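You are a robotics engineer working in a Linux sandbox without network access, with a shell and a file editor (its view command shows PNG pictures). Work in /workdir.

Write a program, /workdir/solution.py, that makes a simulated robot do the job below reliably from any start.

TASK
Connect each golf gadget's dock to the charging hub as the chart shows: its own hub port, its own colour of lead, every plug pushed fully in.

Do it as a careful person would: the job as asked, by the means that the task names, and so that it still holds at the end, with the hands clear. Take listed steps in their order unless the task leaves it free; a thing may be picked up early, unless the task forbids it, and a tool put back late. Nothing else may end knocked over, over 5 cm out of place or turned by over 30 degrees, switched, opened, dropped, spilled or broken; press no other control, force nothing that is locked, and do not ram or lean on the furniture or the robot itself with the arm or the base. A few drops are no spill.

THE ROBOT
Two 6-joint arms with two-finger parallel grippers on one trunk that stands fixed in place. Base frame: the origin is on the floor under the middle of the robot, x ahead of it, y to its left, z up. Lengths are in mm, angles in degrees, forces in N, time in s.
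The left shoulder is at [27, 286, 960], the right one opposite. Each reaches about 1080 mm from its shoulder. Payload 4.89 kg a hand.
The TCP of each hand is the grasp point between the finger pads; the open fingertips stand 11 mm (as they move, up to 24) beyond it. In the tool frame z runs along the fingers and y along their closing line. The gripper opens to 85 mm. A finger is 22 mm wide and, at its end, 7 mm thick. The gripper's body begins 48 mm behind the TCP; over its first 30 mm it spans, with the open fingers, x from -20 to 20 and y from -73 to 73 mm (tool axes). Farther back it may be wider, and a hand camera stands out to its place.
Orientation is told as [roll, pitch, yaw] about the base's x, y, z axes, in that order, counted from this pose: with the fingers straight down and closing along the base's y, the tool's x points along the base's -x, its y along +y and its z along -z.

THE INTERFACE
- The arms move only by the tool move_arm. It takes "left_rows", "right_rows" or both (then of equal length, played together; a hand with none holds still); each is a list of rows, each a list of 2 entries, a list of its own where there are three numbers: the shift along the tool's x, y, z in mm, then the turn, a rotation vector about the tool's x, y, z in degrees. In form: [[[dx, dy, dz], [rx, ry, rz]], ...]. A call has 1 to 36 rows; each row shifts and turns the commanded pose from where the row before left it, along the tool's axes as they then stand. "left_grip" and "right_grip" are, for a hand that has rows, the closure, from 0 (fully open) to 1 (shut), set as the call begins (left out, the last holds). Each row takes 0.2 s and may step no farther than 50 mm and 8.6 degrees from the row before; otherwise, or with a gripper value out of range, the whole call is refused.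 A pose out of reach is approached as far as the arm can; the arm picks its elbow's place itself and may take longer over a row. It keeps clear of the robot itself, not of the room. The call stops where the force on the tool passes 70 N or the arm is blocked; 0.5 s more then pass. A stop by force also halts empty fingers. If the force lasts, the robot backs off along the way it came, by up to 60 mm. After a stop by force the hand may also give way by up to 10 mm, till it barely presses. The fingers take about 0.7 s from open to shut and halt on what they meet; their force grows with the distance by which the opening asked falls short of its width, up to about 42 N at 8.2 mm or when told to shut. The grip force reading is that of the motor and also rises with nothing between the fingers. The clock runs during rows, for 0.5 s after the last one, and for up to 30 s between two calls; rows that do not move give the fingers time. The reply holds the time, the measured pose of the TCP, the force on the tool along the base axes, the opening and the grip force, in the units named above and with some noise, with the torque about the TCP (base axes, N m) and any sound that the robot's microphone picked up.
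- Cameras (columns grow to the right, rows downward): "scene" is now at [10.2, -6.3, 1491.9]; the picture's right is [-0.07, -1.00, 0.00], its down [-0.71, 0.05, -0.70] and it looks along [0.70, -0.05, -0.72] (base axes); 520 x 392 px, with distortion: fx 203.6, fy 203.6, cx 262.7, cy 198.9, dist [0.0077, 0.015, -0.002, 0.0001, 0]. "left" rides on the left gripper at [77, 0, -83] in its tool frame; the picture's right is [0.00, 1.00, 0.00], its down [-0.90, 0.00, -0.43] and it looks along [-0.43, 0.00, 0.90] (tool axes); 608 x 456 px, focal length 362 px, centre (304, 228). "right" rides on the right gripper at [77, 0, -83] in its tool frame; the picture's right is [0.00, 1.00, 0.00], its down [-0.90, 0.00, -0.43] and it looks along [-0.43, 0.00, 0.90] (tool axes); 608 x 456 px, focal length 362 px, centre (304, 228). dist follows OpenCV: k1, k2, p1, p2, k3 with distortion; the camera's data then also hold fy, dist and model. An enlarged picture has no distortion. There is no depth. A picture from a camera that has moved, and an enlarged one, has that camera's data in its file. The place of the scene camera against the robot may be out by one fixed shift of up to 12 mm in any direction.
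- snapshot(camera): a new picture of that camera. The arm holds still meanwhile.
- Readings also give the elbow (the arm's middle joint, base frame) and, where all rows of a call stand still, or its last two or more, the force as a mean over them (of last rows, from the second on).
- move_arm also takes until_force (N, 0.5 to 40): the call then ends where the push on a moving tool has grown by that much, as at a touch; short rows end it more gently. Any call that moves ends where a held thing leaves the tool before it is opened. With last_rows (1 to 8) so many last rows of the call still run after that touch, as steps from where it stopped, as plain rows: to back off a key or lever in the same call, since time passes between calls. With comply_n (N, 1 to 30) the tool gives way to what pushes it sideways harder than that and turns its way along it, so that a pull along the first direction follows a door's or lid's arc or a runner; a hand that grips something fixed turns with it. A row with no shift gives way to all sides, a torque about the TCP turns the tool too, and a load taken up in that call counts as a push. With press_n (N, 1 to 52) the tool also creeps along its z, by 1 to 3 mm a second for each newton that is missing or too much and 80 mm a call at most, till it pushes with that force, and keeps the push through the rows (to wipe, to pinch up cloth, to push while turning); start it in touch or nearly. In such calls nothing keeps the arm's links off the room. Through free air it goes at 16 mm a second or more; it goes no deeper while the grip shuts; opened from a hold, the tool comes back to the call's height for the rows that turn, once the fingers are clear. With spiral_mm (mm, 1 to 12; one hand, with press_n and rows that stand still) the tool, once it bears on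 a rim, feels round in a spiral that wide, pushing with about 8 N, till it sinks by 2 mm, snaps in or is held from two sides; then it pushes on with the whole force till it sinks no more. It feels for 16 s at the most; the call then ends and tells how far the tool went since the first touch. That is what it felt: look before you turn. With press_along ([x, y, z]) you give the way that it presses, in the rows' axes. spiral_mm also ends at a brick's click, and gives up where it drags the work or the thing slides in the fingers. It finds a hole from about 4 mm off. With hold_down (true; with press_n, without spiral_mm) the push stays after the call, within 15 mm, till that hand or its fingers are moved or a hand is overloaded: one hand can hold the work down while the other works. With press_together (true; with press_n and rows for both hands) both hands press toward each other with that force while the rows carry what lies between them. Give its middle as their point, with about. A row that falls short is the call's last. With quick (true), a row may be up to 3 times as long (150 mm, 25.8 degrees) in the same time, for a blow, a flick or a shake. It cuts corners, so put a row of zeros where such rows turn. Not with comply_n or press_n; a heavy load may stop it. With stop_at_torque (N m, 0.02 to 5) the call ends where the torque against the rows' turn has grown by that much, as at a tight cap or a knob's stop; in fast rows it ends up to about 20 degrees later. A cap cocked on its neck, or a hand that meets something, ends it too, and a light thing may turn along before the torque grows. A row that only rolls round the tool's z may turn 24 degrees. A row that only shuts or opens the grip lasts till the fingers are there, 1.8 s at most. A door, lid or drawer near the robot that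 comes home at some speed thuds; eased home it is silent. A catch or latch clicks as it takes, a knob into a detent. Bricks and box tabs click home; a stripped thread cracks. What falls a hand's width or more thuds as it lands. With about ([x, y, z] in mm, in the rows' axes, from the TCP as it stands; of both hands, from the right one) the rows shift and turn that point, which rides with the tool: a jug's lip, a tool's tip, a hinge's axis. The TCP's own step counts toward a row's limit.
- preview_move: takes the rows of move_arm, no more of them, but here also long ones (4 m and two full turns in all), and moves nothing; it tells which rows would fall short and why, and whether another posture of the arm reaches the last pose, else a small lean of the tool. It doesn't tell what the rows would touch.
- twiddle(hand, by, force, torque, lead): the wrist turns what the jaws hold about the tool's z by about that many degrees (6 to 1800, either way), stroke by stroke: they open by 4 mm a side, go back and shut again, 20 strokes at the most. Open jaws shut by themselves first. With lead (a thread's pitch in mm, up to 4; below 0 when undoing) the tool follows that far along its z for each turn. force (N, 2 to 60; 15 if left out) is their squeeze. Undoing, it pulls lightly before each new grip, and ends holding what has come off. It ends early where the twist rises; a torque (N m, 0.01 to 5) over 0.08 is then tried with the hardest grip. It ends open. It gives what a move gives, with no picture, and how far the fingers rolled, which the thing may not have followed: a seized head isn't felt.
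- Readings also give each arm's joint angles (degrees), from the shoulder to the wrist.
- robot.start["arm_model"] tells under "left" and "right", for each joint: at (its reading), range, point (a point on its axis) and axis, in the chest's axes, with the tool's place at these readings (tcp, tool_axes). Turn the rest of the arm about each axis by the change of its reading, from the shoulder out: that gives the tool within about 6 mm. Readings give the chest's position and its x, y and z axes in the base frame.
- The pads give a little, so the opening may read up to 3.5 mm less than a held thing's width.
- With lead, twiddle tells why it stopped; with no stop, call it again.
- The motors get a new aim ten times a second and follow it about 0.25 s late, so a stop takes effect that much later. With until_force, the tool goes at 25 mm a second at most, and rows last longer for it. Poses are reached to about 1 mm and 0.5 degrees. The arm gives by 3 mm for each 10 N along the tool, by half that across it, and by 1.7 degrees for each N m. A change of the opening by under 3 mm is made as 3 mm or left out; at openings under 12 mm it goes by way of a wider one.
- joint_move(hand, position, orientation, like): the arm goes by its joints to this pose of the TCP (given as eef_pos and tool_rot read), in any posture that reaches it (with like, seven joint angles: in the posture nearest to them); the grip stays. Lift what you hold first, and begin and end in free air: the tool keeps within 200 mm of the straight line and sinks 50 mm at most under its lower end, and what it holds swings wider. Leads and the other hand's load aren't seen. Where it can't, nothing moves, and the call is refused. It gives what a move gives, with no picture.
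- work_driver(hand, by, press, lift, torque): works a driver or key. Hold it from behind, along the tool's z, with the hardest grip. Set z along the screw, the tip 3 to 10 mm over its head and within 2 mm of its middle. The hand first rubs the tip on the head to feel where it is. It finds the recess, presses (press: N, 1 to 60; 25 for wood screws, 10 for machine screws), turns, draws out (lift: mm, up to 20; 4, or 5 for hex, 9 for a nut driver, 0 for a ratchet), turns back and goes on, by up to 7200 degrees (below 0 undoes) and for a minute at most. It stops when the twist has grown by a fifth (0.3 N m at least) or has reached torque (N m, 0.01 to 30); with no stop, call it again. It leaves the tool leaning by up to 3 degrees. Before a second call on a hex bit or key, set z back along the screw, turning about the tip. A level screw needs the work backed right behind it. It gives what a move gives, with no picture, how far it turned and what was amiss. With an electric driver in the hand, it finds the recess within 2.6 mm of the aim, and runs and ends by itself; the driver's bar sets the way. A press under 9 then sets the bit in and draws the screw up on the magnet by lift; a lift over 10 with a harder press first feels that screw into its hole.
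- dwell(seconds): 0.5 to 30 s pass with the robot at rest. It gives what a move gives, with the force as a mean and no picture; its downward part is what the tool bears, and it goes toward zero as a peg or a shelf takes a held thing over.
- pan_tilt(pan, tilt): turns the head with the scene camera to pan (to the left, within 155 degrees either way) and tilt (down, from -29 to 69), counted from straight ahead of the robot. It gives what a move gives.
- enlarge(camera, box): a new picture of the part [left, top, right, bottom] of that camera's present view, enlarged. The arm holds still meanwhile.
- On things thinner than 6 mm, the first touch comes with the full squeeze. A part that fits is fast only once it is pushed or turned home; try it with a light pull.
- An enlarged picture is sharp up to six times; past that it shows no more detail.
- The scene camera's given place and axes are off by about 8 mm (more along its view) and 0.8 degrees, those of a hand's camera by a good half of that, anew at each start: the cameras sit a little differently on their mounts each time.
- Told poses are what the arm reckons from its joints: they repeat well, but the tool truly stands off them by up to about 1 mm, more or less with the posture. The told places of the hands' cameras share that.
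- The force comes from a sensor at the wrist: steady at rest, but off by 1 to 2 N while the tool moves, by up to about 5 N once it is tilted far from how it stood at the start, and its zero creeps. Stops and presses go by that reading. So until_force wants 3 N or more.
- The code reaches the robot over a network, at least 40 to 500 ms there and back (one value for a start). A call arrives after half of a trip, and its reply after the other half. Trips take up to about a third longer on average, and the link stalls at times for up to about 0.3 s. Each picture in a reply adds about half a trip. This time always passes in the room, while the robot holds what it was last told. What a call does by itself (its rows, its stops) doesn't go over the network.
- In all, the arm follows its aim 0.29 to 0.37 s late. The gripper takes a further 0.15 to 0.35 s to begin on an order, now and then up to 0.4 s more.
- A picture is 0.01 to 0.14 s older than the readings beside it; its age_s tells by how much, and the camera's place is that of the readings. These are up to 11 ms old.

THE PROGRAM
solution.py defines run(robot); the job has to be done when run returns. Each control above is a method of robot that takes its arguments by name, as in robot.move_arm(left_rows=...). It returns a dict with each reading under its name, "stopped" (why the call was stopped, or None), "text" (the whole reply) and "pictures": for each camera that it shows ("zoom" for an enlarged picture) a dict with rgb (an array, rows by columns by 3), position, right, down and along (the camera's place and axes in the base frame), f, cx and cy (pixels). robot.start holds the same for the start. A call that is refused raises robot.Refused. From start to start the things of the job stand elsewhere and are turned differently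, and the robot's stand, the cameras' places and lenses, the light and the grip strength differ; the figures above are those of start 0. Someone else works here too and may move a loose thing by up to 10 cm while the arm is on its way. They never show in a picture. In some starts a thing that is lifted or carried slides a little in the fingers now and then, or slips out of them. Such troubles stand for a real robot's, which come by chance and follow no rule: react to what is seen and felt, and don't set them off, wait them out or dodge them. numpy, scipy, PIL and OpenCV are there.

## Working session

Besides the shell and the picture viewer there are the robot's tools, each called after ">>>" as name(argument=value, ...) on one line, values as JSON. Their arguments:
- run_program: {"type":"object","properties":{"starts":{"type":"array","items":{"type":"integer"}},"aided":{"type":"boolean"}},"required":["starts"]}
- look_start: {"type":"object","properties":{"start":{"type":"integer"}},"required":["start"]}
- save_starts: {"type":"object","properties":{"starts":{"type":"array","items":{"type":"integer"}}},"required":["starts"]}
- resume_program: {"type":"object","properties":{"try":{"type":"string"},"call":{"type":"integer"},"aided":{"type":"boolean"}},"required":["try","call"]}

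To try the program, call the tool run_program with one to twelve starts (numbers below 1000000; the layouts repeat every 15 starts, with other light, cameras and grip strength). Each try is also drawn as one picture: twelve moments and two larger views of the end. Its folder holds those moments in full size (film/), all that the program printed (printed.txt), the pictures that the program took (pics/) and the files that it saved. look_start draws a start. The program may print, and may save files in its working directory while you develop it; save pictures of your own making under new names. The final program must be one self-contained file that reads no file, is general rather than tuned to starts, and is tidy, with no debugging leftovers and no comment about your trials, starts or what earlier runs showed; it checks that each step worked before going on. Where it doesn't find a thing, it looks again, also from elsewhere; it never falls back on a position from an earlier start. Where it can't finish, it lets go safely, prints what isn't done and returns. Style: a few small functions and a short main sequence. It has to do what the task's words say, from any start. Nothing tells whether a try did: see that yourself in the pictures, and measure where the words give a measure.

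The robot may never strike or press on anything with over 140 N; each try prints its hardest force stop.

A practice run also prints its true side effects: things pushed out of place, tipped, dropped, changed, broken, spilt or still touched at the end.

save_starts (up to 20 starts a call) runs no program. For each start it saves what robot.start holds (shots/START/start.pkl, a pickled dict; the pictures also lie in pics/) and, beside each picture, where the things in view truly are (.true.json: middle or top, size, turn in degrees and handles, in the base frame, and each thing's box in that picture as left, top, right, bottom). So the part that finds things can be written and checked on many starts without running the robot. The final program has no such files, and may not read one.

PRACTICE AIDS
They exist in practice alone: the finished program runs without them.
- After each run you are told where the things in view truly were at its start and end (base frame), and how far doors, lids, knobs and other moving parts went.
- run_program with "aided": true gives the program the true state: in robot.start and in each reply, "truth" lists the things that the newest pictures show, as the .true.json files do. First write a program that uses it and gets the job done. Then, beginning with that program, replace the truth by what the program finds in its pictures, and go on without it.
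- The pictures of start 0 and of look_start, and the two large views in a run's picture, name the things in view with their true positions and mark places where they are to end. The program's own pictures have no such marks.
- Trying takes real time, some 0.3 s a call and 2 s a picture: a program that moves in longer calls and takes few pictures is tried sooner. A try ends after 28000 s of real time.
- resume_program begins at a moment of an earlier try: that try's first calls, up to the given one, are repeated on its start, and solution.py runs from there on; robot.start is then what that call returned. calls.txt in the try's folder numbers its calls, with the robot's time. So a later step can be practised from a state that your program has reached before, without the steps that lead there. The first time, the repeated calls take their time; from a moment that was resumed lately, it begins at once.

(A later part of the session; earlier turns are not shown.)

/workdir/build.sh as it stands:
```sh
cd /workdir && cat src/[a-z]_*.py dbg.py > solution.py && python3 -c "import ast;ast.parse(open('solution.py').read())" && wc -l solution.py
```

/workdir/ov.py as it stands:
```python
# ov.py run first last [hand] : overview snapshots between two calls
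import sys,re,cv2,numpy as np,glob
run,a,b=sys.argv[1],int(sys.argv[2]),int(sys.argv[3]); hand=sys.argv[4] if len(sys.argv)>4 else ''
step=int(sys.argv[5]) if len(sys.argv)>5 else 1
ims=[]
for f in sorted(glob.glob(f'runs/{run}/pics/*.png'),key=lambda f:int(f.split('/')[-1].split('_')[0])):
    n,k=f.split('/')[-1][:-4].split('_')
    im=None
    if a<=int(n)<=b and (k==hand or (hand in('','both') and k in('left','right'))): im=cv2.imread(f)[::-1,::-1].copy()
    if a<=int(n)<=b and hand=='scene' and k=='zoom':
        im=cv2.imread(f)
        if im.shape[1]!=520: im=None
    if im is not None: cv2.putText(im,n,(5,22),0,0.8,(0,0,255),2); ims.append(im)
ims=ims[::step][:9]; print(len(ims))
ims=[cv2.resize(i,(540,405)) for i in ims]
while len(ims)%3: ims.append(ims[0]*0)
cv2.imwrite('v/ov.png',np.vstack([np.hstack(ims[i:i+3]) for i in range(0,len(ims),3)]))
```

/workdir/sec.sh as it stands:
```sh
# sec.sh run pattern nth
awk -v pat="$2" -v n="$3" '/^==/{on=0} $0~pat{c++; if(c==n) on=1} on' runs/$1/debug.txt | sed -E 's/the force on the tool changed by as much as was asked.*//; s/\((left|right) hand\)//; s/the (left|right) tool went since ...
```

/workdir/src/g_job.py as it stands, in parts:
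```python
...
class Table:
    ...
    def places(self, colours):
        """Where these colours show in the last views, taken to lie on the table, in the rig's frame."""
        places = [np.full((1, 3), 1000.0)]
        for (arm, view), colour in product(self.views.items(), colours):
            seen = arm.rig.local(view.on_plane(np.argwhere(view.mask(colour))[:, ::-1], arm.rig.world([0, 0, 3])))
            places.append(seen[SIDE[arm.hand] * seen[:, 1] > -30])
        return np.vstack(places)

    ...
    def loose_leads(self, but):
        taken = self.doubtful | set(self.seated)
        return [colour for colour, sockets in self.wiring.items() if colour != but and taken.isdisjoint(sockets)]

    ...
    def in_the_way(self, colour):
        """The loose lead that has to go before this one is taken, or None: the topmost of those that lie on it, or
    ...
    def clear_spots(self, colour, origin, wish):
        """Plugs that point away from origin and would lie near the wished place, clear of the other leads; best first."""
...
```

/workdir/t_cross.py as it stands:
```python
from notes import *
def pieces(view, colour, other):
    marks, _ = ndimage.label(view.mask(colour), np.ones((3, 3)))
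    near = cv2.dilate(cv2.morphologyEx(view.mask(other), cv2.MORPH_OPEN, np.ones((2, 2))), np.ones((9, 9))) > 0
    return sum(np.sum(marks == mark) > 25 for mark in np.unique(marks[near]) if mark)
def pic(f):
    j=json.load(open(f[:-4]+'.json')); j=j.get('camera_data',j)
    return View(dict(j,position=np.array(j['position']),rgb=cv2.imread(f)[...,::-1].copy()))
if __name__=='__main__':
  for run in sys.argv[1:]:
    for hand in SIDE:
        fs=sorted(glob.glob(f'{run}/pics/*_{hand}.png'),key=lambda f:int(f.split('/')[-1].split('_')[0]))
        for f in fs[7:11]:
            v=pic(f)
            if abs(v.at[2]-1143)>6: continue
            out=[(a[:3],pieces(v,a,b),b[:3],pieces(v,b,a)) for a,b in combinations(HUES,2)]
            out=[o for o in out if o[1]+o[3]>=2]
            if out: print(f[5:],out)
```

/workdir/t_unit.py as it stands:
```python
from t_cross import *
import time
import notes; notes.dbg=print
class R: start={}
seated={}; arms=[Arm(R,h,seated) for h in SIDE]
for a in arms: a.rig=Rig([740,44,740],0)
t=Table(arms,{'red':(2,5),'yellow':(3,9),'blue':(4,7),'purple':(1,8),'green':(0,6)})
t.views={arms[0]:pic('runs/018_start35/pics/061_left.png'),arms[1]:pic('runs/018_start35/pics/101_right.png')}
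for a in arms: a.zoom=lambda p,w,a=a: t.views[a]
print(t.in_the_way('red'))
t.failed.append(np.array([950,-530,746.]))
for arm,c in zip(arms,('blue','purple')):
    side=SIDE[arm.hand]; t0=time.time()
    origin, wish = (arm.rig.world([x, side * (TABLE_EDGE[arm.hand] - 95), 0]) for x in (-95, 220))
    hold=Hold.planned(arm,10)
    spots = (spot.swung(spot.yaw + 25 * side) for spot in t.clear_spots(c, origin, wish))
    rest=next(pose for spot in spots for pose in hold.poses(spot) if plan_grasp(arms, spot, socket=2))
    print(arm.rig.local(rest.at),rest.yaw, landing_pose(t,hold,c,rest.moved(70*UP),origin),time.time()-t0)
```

```bash
cd /workdir; grep -nE "^==|cross|in front|^ rest|^ far|choices" runs/019_start51/debug.txt | cut -c1-220 | head -70; ls runs/019_start50/ runs/019_start50/pics | head -40
```

```text
53: in front purple 444
55: cross green over purple 2 under 4
56:== purple away
57: choices [(13, [-5.0, -203.0, 4.0], 164, 1.5, 1), (81, [-5.0, -203.0, 4.0], 164, 1.5, None), (81, [8.0, -158.0, 4.0], 163, 1.5, None)]
73: rest [202.8, -550.7, 28.9] -21.4
74: far [-94.7, -585.9, 8.2] -169.6
85:== red 2
86: choices [(13, [-10.0, 278.0, 5.0], 190, 1.5, 2), (81, [-10.0, 278.0, 5.0], 190, 1.5, None), (2, [-1.0, 233.0, 6.0], 192, 1.5, 2), (82, [-1.0, 233.0, 6.0], 192, 1.5, None)]
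103: far [-68.4, 343.4, 6.0] 86.1
128:== red 5
129: choices [(7, [-68.0, 295.0, 6.0], 65, 1.5, 5), (82, [-68.0, 295.0, 6.0], 65, 1.5, None)]
167: cross purple over yellow 2 under 0
169: cross yellow over purple 0 under 2
170:== purple away
171: choices [(0, [-76.0, -577.0, 4.0], 239, 1.5, 1), (80, [-76.0, -577.0, 4.0], 239, 1.5, None)]
187: rest [202.9, -502.6, 28.8] -11.5
188: far [-93.7, -589.7, 8.2] -160.2
199: cross purple over yellow 2 under 0
201: cross yellow over purple 0 under 2
202:== purple away
203: choices [(20, [-65.0, -542.0, 4.0], 177, 1.5, 1), (100, [-65.0, -542.0, 4.0], 177, 1.5, None), (67, [207.0, -499.0, 7.0], 15, 5.0, 1), (147, [207.0, -499.0, 7.0], 15, 5.0, None)]
219: rest [193.8, -452.9, 29.0] -1.7
220: far [-71.6, -594.2, 8.2] -148.2
232: cross purple over yellow 2 under 0
234: cross yellow over purple 0 under 2
235:== purple away
236: choices [(2, [-62.0, -591.0, 4.0], 190, 1.5, 1), (82, [-62.0, -591.0, 4.0], 190, 1.5, None), (108, [204.0, -447.0, 4.0], 342, 5.0, 1), (188, [204.0, -447.0, 4.0], 342, 5.0, None)]
252: rest [141.9, -580.2, 29.1] -28.1
253: far [-95.0, -572.8, 8.2] -177.4
264: cross purple over yellow 0 under 0
266: cross green over yellow 2 under 1
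268: cross yellow over green 1 under 2
269:== green away
270: choices [(1, [-93.0, -326.0, 4.0], 161, 1.5, 0), (81, [-93.0, -326.0, 4.0], 161, 1.5, None), (1, [-69.0, -269.0, 4.0], 134, 1.5, 0), (81, [-69.0, -269.0, 4.0], 134, 1.5, None)]
286: rest [-111.5, -288.3, 28.6] 72.1
287: far [-110.2, -555.1, 8.2] -87.0
298: cross purple over yellow 0 under 0
299:== yellow 3
300: choices [(2, [-62.0, -466.0, 4.0], 204, 1.5, 3), (82, [-62.0, -466.0, 4.0], 204, 1.5, None), (64, [-42.0, -506.0, 5.0], 215, 5.0, 3), (144, [-42.0, -506.0, 5.0], 215, 5.0, None)]
316: far [-26.6, -385.0, 8.2] -79.4
338:== yellow 9
339: choices [(6, [-36.0, -330.0, 4.0], 300, 1.5, 9), (81, [-36.0, -330.0, 4.0], 300, 1.5, None)]
375:== blue 4
376: choices [(8, [95.0, 423.0, 6.0], 184, 1.5, 4), (88, [95.0, 423.0, 6.0], 184, 1.5, None), (17, [101.0, 377.0, 6.0], 186, 1.5, 4), (82, [101.0, 377.0, 6.0], 186, 1.5, None)]
392: far [-25.7, 273.1, 6.0] 79.4
415:== blue 7
416: choices [(5, [-29.0, 240.0, 6.0], 66, 1.5, 7), (80, [-29.0, 240.0, 6.0], 66, 1.5, None)]
451:== purple 1
452: choices [(1, [-86.0, -593.0, 4.0], 164, 1.5, 1), (81, [-86.0, -593.0, 4.0], 164, 1.5, None)]
469: far [-26.6, -315.0, 8.2] -79.8
490: rest [161.9, -414.8, 28.5] 7.9
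491: far [-79.4, -597.1, 8.2] -139.2
502:== purple 1
503: choices [(3, [-56.0, -588.0, 4.0], 184, 1.5, 1), (83, [-56.0, -588.0, 4.0], 184, 1.5, None)]
519: far [-26.5, -315.0, 8.2] -79.6
543:== purple 8
544: choices [(7, [-53.0, -244.0, 4.0], 257, 1.5, 8), (82, [-53.0, -244.0, 4.0], 257, 1.5, None)]
580:== green 0
581: choices [(63, [-114.0, -275.0, 4.0], 75, 5.0, 0), (143, [-114.0, -275.0, 4.0], 75, 5.0, None), (2, [-108.0, -539.0, 4.0], 275, 1.5, 0), (82, [-108.0, -539.0, 4.0], 275, 1.5, None)]
617:    crossed = np.sum(self.room(self.loose_leads(colour), np.linspace(middles[fit], origin, 30)) < 12, axis=0)
runs/019_start50/:
calls.txt
debug.txt
film
film.png
notes.pkl
pics
printed.txt
solution.py

runs/019_start50/pics:
000_left.json
000_left.png
000_right.json
000_right.png
000_scene.json
000_scene.png
005_scene.json
005_scene.png
006_zoom.json
006_zoom.png
009_left.json
009_left.png
011_left.json
011_left.png
014_left.json
014_left.png
017_left.json
017_left.png
020_left.json
020_left.png
023_left.json
023_left.png
027_right.json
027_right.png
030_right.json
030_right.png
032_right.json
032_right.png
035_right.json
```

```bash
cd /workdir; python3 ov.py 019_start50 60 200 left; cp v/ov.png v/ov_a.png; python3 ov.py 019_start51 60 290 right; cp v/ov.png v/ov_b.png; sh sec.sh 019_start51 "== purple 1" 1 260
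```

```text
5
9
== purple 1
 choices [(1, [-86.0, -593.0, 4.0], 164, 1.5, 1), (81, [-86.0, -593.0, 4.0], 164, 1.5, None)]
 take right [660.0, -552.0, 766.1] [-195.8, 10.0, 0.0] 0
  #295 t=947 r 23 ht_grip=0.68 [660.7, -552.1, 886.0] [-0.1, -10.2, -125.8] F [0.5, -0.1, 1.0] w 26.7  
  #296 enlarge {'camera': 'right', 'box': [192, 76, 393, 227]}
  #297 t=951 r 11  [660.0, -552.1, 846.8] [-0.2, -10.1, 164.2] F [0.2, -0.4, 1.3] w 26.7  
  #298 enlarge {'camera': 'right', 'box': [188, 103, 421, 278]}
   hover [-89.8, -592.2, 12.7] [182.3, -31.9, -2.4] 0.8
      truth [652.0, -547.0, 754.0] -80.0 60 mine [653.0, -547.2, 752.6] -177.7
      truth [652.0, -547.0, 754.0] -80.0 60 mine [653.0, -547.2, 752.6] -177.7
  #299 t=956 r 14  [646.9, -547.6, 852.9] [0.2, 21.0, -177.5] F [0.1, 0.8, 0.4] w 26.7  
  #300 t=960 r 7 l_force=10 [646.7, -547.8, 793.6] [0.2, 20.4, -177.6] F [0.0, 0.2, -0.1] w 26.7  
  #301 t=961 r 1  [646.9, -546.8, 792.1] [-0.3, 20.9, -177.7] F [0.5, -0.1, 0.3] w 26.7  
  #302 t=963 r 7 l_force=8 [646.7, -547.7, 771.9] [-0.2, 20.8, -177.7] F [0.1, -0.1, 0.0] w 26.7  
  #303 t=965 r 3 ht_grip=1.0 [646.7, -547.8, 771.8] [0.2, 20.4, -177.6] F [0.4, -0.1, -0.1] w 13.3  
  #304 enlarge {'camera': 'right', 'box': [191, 226, 416, 395]}
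   inspect [0.0, -0.4, 0.0] 0.7
      truth [652.0, -548.0, 753.0] -90.0 61 mine [653.0, -546.7, 751.9] -177.7
 far [-26.6, -315.0, 8.2] -79.8
  #305 t=989 r 36 l_force=12 [764.9, -303.3, 1184.9] [0.0, -6.9, -20.4] F [0.1, -0.3, -0.1] w 13.3  
  #306 t=992 r 3 l_force=12 [779.2, -271.6, 1207.6] [-0.1, -10.3, -0.1] F [-0.3, 0.2, -0.3] w 13.3  
  #307 t=995 r 9  [779.2, -271.7, 1207.6] [-0.1, -10.4, -0.1] F [-0.3, 0.3, -0.6] w 13.3  
  #308 t=1016 r 27 l_force=12 [684.2, 88.7, 863.9] [0.4, -10.3, 0.3] F [0.6, -0.3, 0.1] w 12.8  
  #309 t=1021 r 5 l_force=12 [698.3, 87.9, 780.8] [-0.4, -10.2, 0.1] F [0.5, -0.3, 0.4] w 12.8  
  #310 enlarge {'camera': 'right', 'box': [189, 226, 415, 395]}
   inspect [1.3, 1.1, -0.0] 0.8
      truth [703.0, 87.0, 761.0] -92.0 98 mine [704.3, 88.0, 760.5] 0.0
  #311 t=1023 r 1  [703.8, 86.4, 780.6] [0.1, -10.1, 0.0] F [0.1, 0.2, 0.3] w 12.8  
  #312 t=1026 r 16 l_force=6 [711.1, 86.3, 781.1] [0.0, -9.9, 0.0] F [-0.4, 0.3, 0.0] w 12.8 STOP ["row 10 : 
   push 20 [-8.1, -0.5, 0.3]
  #313 t=1028 r 6 press_n=20 [715.5, 86.7, 777.7] [-0.2, -9.2, 0.0] F [-18.4, -2.7, -1.6] w 12.8  
   push 32 [-3.9, -0.2, -3.4]
  #314 t=1030 r 6 press_n=32 [718.9, 87.0, 778.8] [-0.3, -8.7, 0.0] F [-27.6, -5.0, 0.7] w 13.3  
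   push 46 [-0.7, 0.0, -2.5]
  #315 t=1032 r 6 press_n=46 [722.0, 87.1, 779.0] [-0.5, -8.0, 0.0] F [-42.4, -8.2, 3.9] w 13.3  
  #316 t=1035 r 7  [721.8, 86.9, 778.9] [-0.1, -9.1, -0.1] F [-6.7, -0.3, -1.5] w 12.8  
  #317 t=1036 r 2 l_force=12 [721.3, 87.0, 779.2] [0.2, -10.3, -0.1] F [0.9, 0.4, -0.9] w 12.8 STOP ["row 2 : 
 FAILED
  #318 t=1040 r 9 l_force=25 [678.9, 85.9, 821.5] [-0.3, -10.9, 0.5] F [0.4, -0.2, 0.4] w 12.8  
 rest [161.9, -414.8, 28.5] 7.9
 far [-79.4, -597.1, 8.2] -139.2
  #319 t=1069 r 36 l_force=12 [711.8, -353.1, 1160.9] [0.1, -10.6, 5.4] F [0.2, 0.3, 0.7] w 12.8  
  #320 t=1078 r 10 l_force=12 [725.6, -544.2, 1204.7] [0.3, -10.2, 7.4] F [-0.4, 0.2, 0.2] w 12.8  
  #321 t=1081 r 9  [725.5, -544.2, 1204.6] [0.2, -10.2, 7.9] F [-0.3, -0.1, 0.1] w 12.8  
  #322 t=1100 r 23 l_force=12 [904.1, -370.1, 836.8] [0.3, -10.1, 7.9] F [-0.4, -0.3, 0.5] w 12.8  
  #323 t=1104 r 9 l_force=6 [903.8, -369.9, 767.2] [-0.2, -10.1, 8.0] F [0.3, -0.4, 0.7] w 12.8  
  #324 t=1106 r 3 ht_grip=0.68 [903.4, -369.8, 767.2] [-0.3, -10.5, 8.0] F [0.2, 0.1, 1.0] w 26.7  
  #325 t=1109 r 3 l_force=20 [899.1, -370.0, 822.0] [-0.3, -10.5, 8.0] F [0.1, -0.1, -0.2] w 26.7  
  #326 t=1112 r 13 ht_grip=0.0 [662.7, -325.0, 1060.0] [0.0, 0.0, -0.2] F [0.5, -0.1, 1.0] w 85.3  
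  #327 snapshot {'camera': 'left'}
  #328 snapshot {'camera': 'right'}
```

View /workdir/v/ov_a.png

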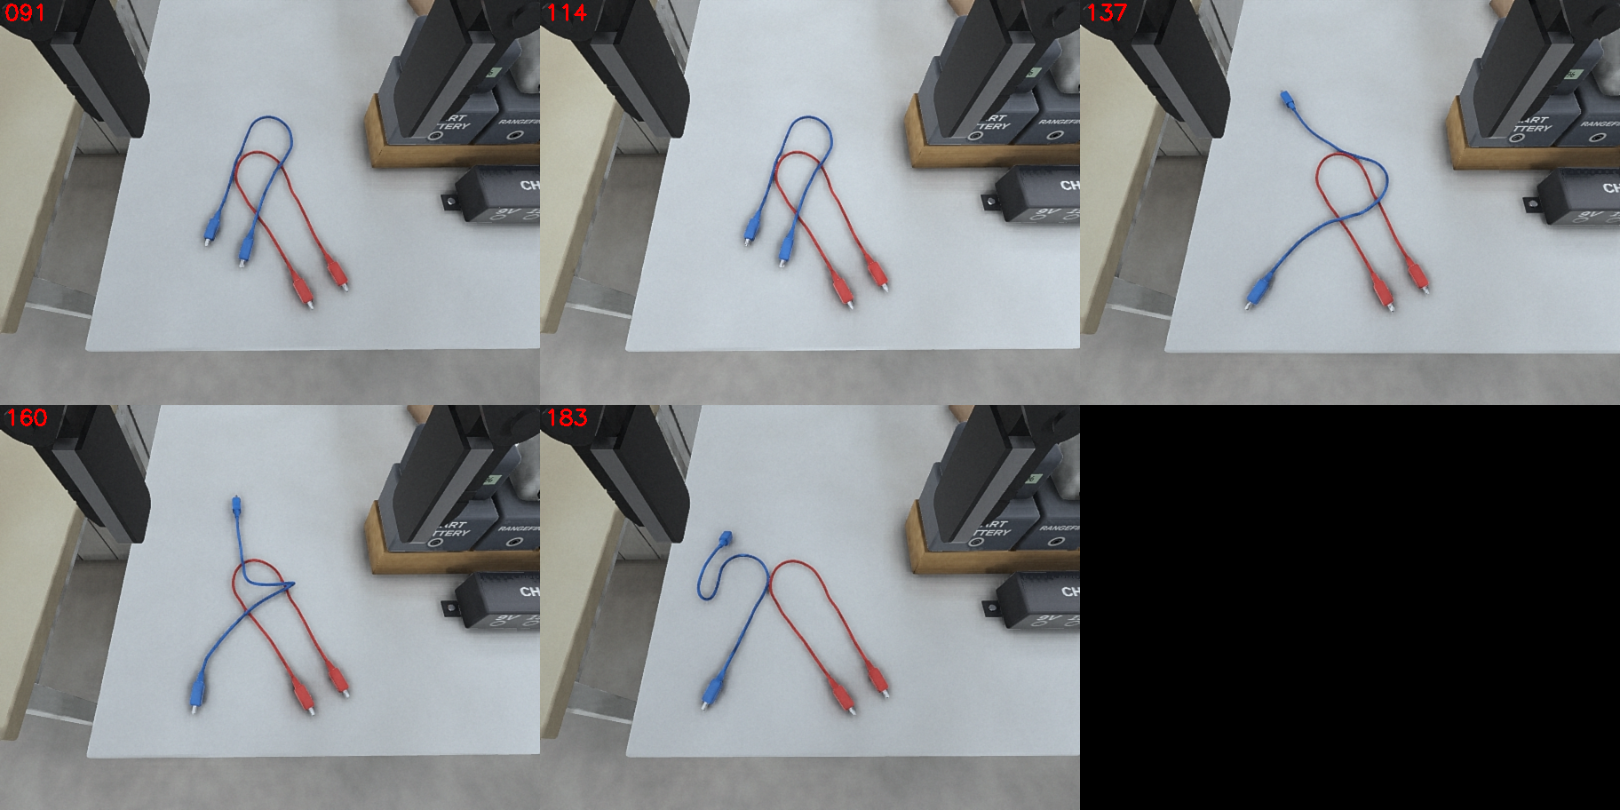

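View /workdir/v/ov_b.png

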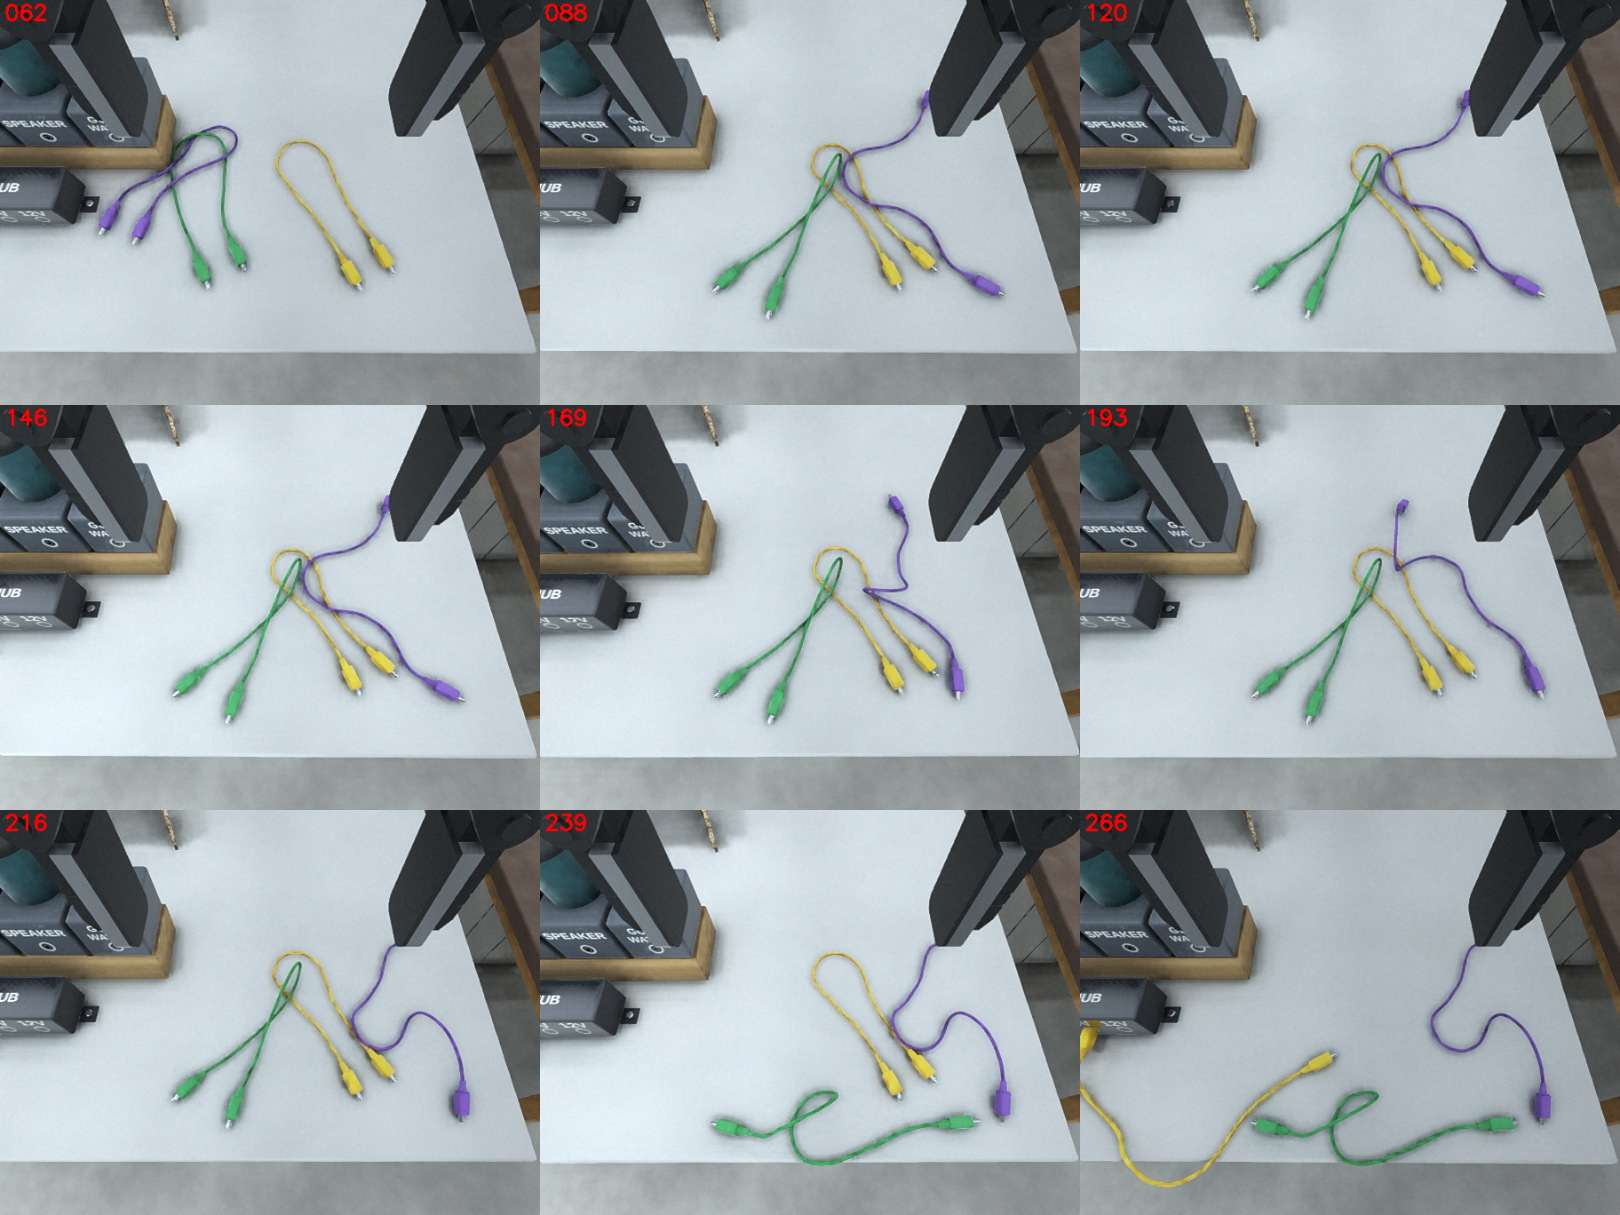

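```bash
cd /workdir; python3 ov.py 019_start39 60 330 right; grep -nE "^==|cross|in front|^ rest|^ far|choices" runs/019_start39/debug.txt | cut -c1-220 | tail -22; python3 ov.py 019_start39 60 330 right
```

```text
7
54: choices [(1, [-73.0, 202.0, 7.0], 202, 1.5, 2), (81, [-73.0, 202.0, 7.0], 202, 1.5, None), (2, [-57.0, 158.0, 6.0], 201, 1.5, 2), (82, [-57.0, 158.0, 6.0], 201, 1.5, None)]
70: far [-68.5, 343.5, 6.0] 86.2
91:== red 5
92: choices [(6, [-74.0, 289.0, 6.0], 58, 1.5, 5), (81, [-74.0, 289.0, 6.0], 58, 1.5, None)]
130:== yellow 3
131: choices [(1, [29.0, -455.0, 5.0], 216, 1.5, 3), (81, [29.0, -455.0, 5.0], 216, 1.5, None), (0, [56.0, -494.0, 5.0], 217, 1.5, 3), (80, [56.0, -494.0, 5.0], 217, 1.5, None)]
148: far [-111.3, -403.1, 7.7] -93.1
173:== yellow 9
174: choices [(8, [-139.0, -336.0, 5.0], 282, 1.5, 9), (83, [-139.0, -336.0, 5.0], 282, 1.5, None)]
213:== blue 4
214: choices [(2, [17.0, 376.0, 4.0], 164, 1.5, 4), (82, [17.0, 376.0, 4.0], 164, 1.5, None), (2, [30.0, 421.0, 4.0], 166, 1.5, 4), (82, [30.0, 421.0, 4.0], 166, 1.5, None)]
231: far [-68.5, 263.5, 6.0] 86.2
256:== blue 7
257: choices [(7, [-68.0, 229.0, 6.0], 67, 1.5, 7), (82, [-68.0, 229.0, 6.0], 67, 1.5, None)]
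295: cross green over purple 0 under 3
296:== purple 1
297: choices [(79, [-80.0, -196.0, 5.0], 185, 5.0, 1), (147, [-80.0, -196.0, 5.0], 185, 5.0, None), (21, [-75.0, -243.0, 5.0], 185, 1.5, 1), (89, [-75.0, -243.0, 5.0], 185, 1.5, None)]
313: far [-111.5, -283.1, 7.7] -93.7
337: in front green 144
338:== green away
339: choices [(4, [-99.0, -279.0, 5.0], 216, 1.5, 0), (84, [-99.0, -279.0, 5.0], 216, 1.5, None), (4, [-86.0, -317.0, 5.0], 238, 1.5, 0), (84, [-86.0, -317.0, 5.0], 238, 1.5, None)]
372:    crossed = np.sum(self.room(self.loose_leads(colour), np.linspace(middles[fit], origin, 30)) < 12, axis=0)
7
```

View /workdir/v/ov.png

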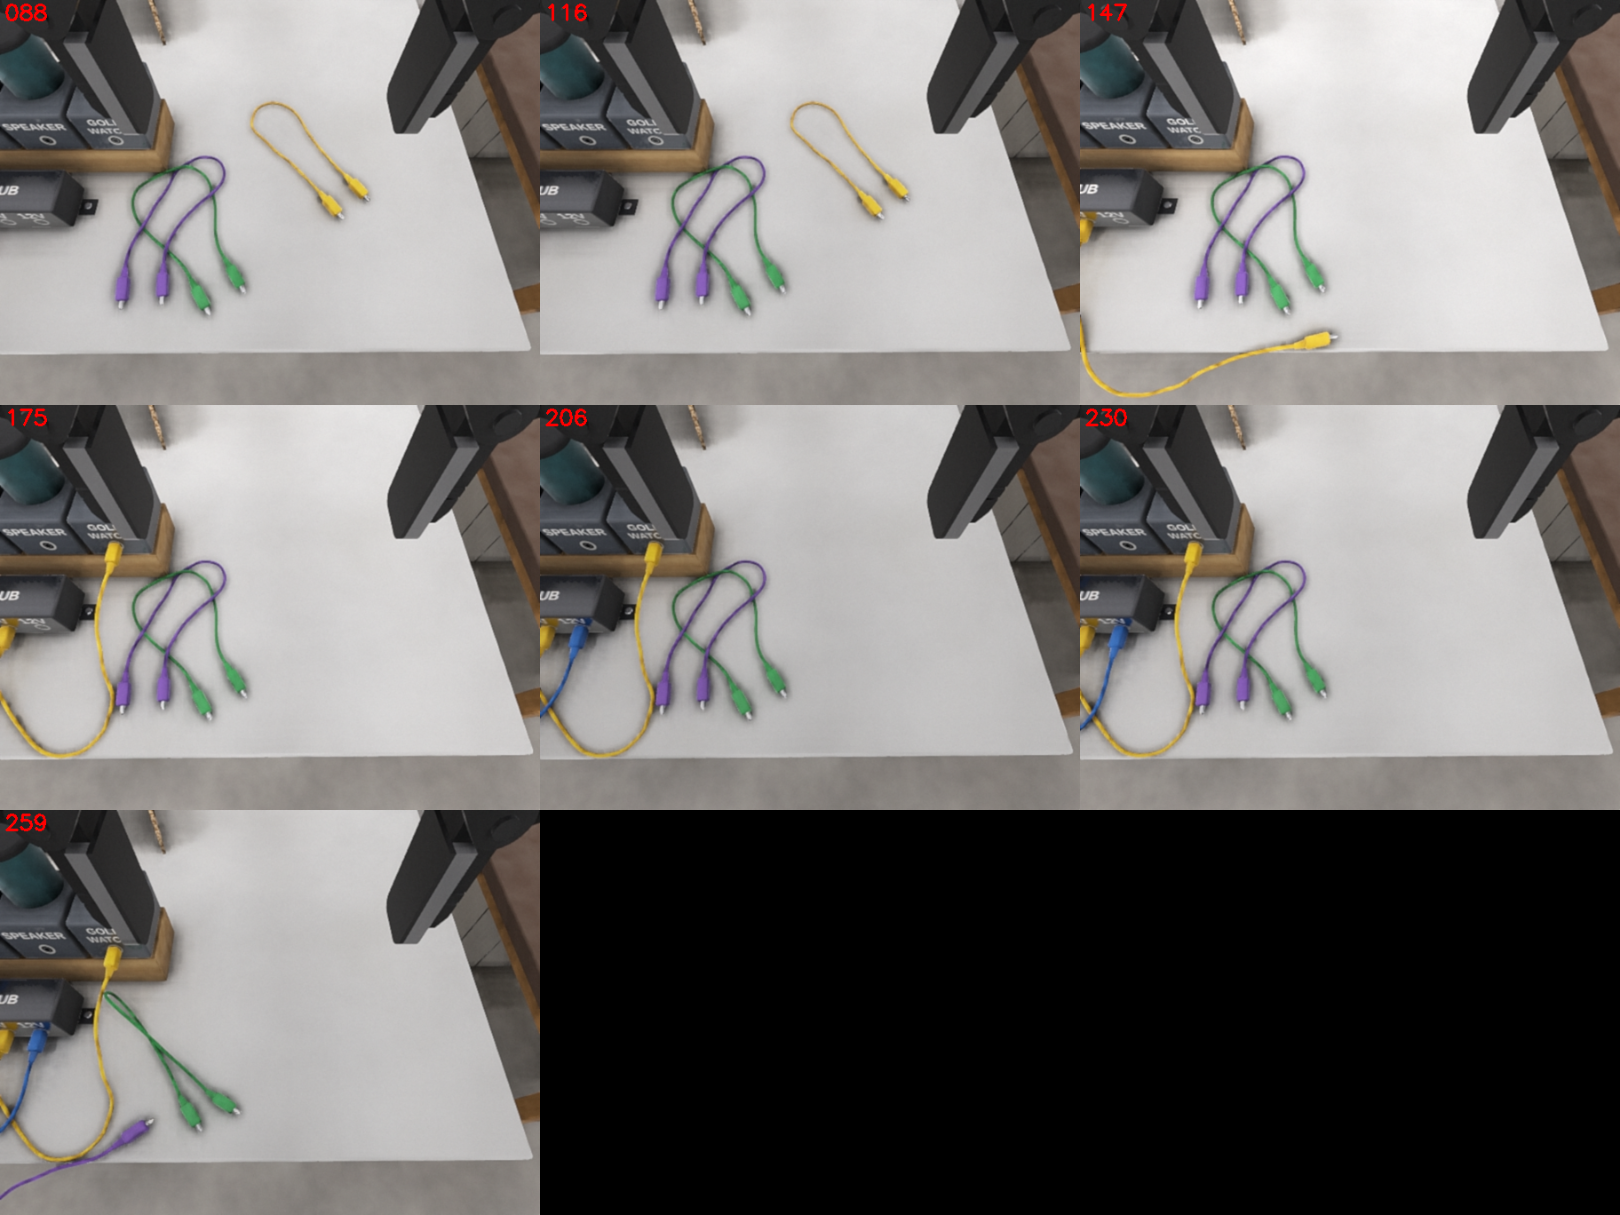

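```bash
cd /workdir; sh build.sh; cat >> t_unit.py <<'E'
print(t.places([]).shape, len(t.clear_spots('green', np.array([665,-526,740.]), np.array([960,-526,740.]))))
for c in t.wiring:
    if c!='green':
        for s in t.wiring[c]: seated[s]=c
print(t.loose_leads('green'), t.in_the_way('green'), len(t.clear_spots('green', np.array([665,-526,740.]), np.array([960,-526,740.]))))
E
python3 t_unit.py
```

```text
1146 solution.py
 in front purple 363
purple
 far [-123.46  481.4     6.  ] 176.59410849984138
[203.71 478.3   26.55] 24.436453129185992 Pose(at=array([ 675.72,  552.29, 1171.  ]), yaw=np.float64(24.436453129185992), lean=10.0, roll=0) 0.2906067371368408
 far [ -52.17 -587.79    6.  ] -160.64634986543936
[ 203.52 -519.28   26.55] -15.690059825013975 Pose(at=array([ 750.41, -561.37, 1171.  ]), yaw=np.float64(-15.690059825013975), lean=10.0, roll=0) 0.29242539405822754
(1, 3) 581
[] None 581
```

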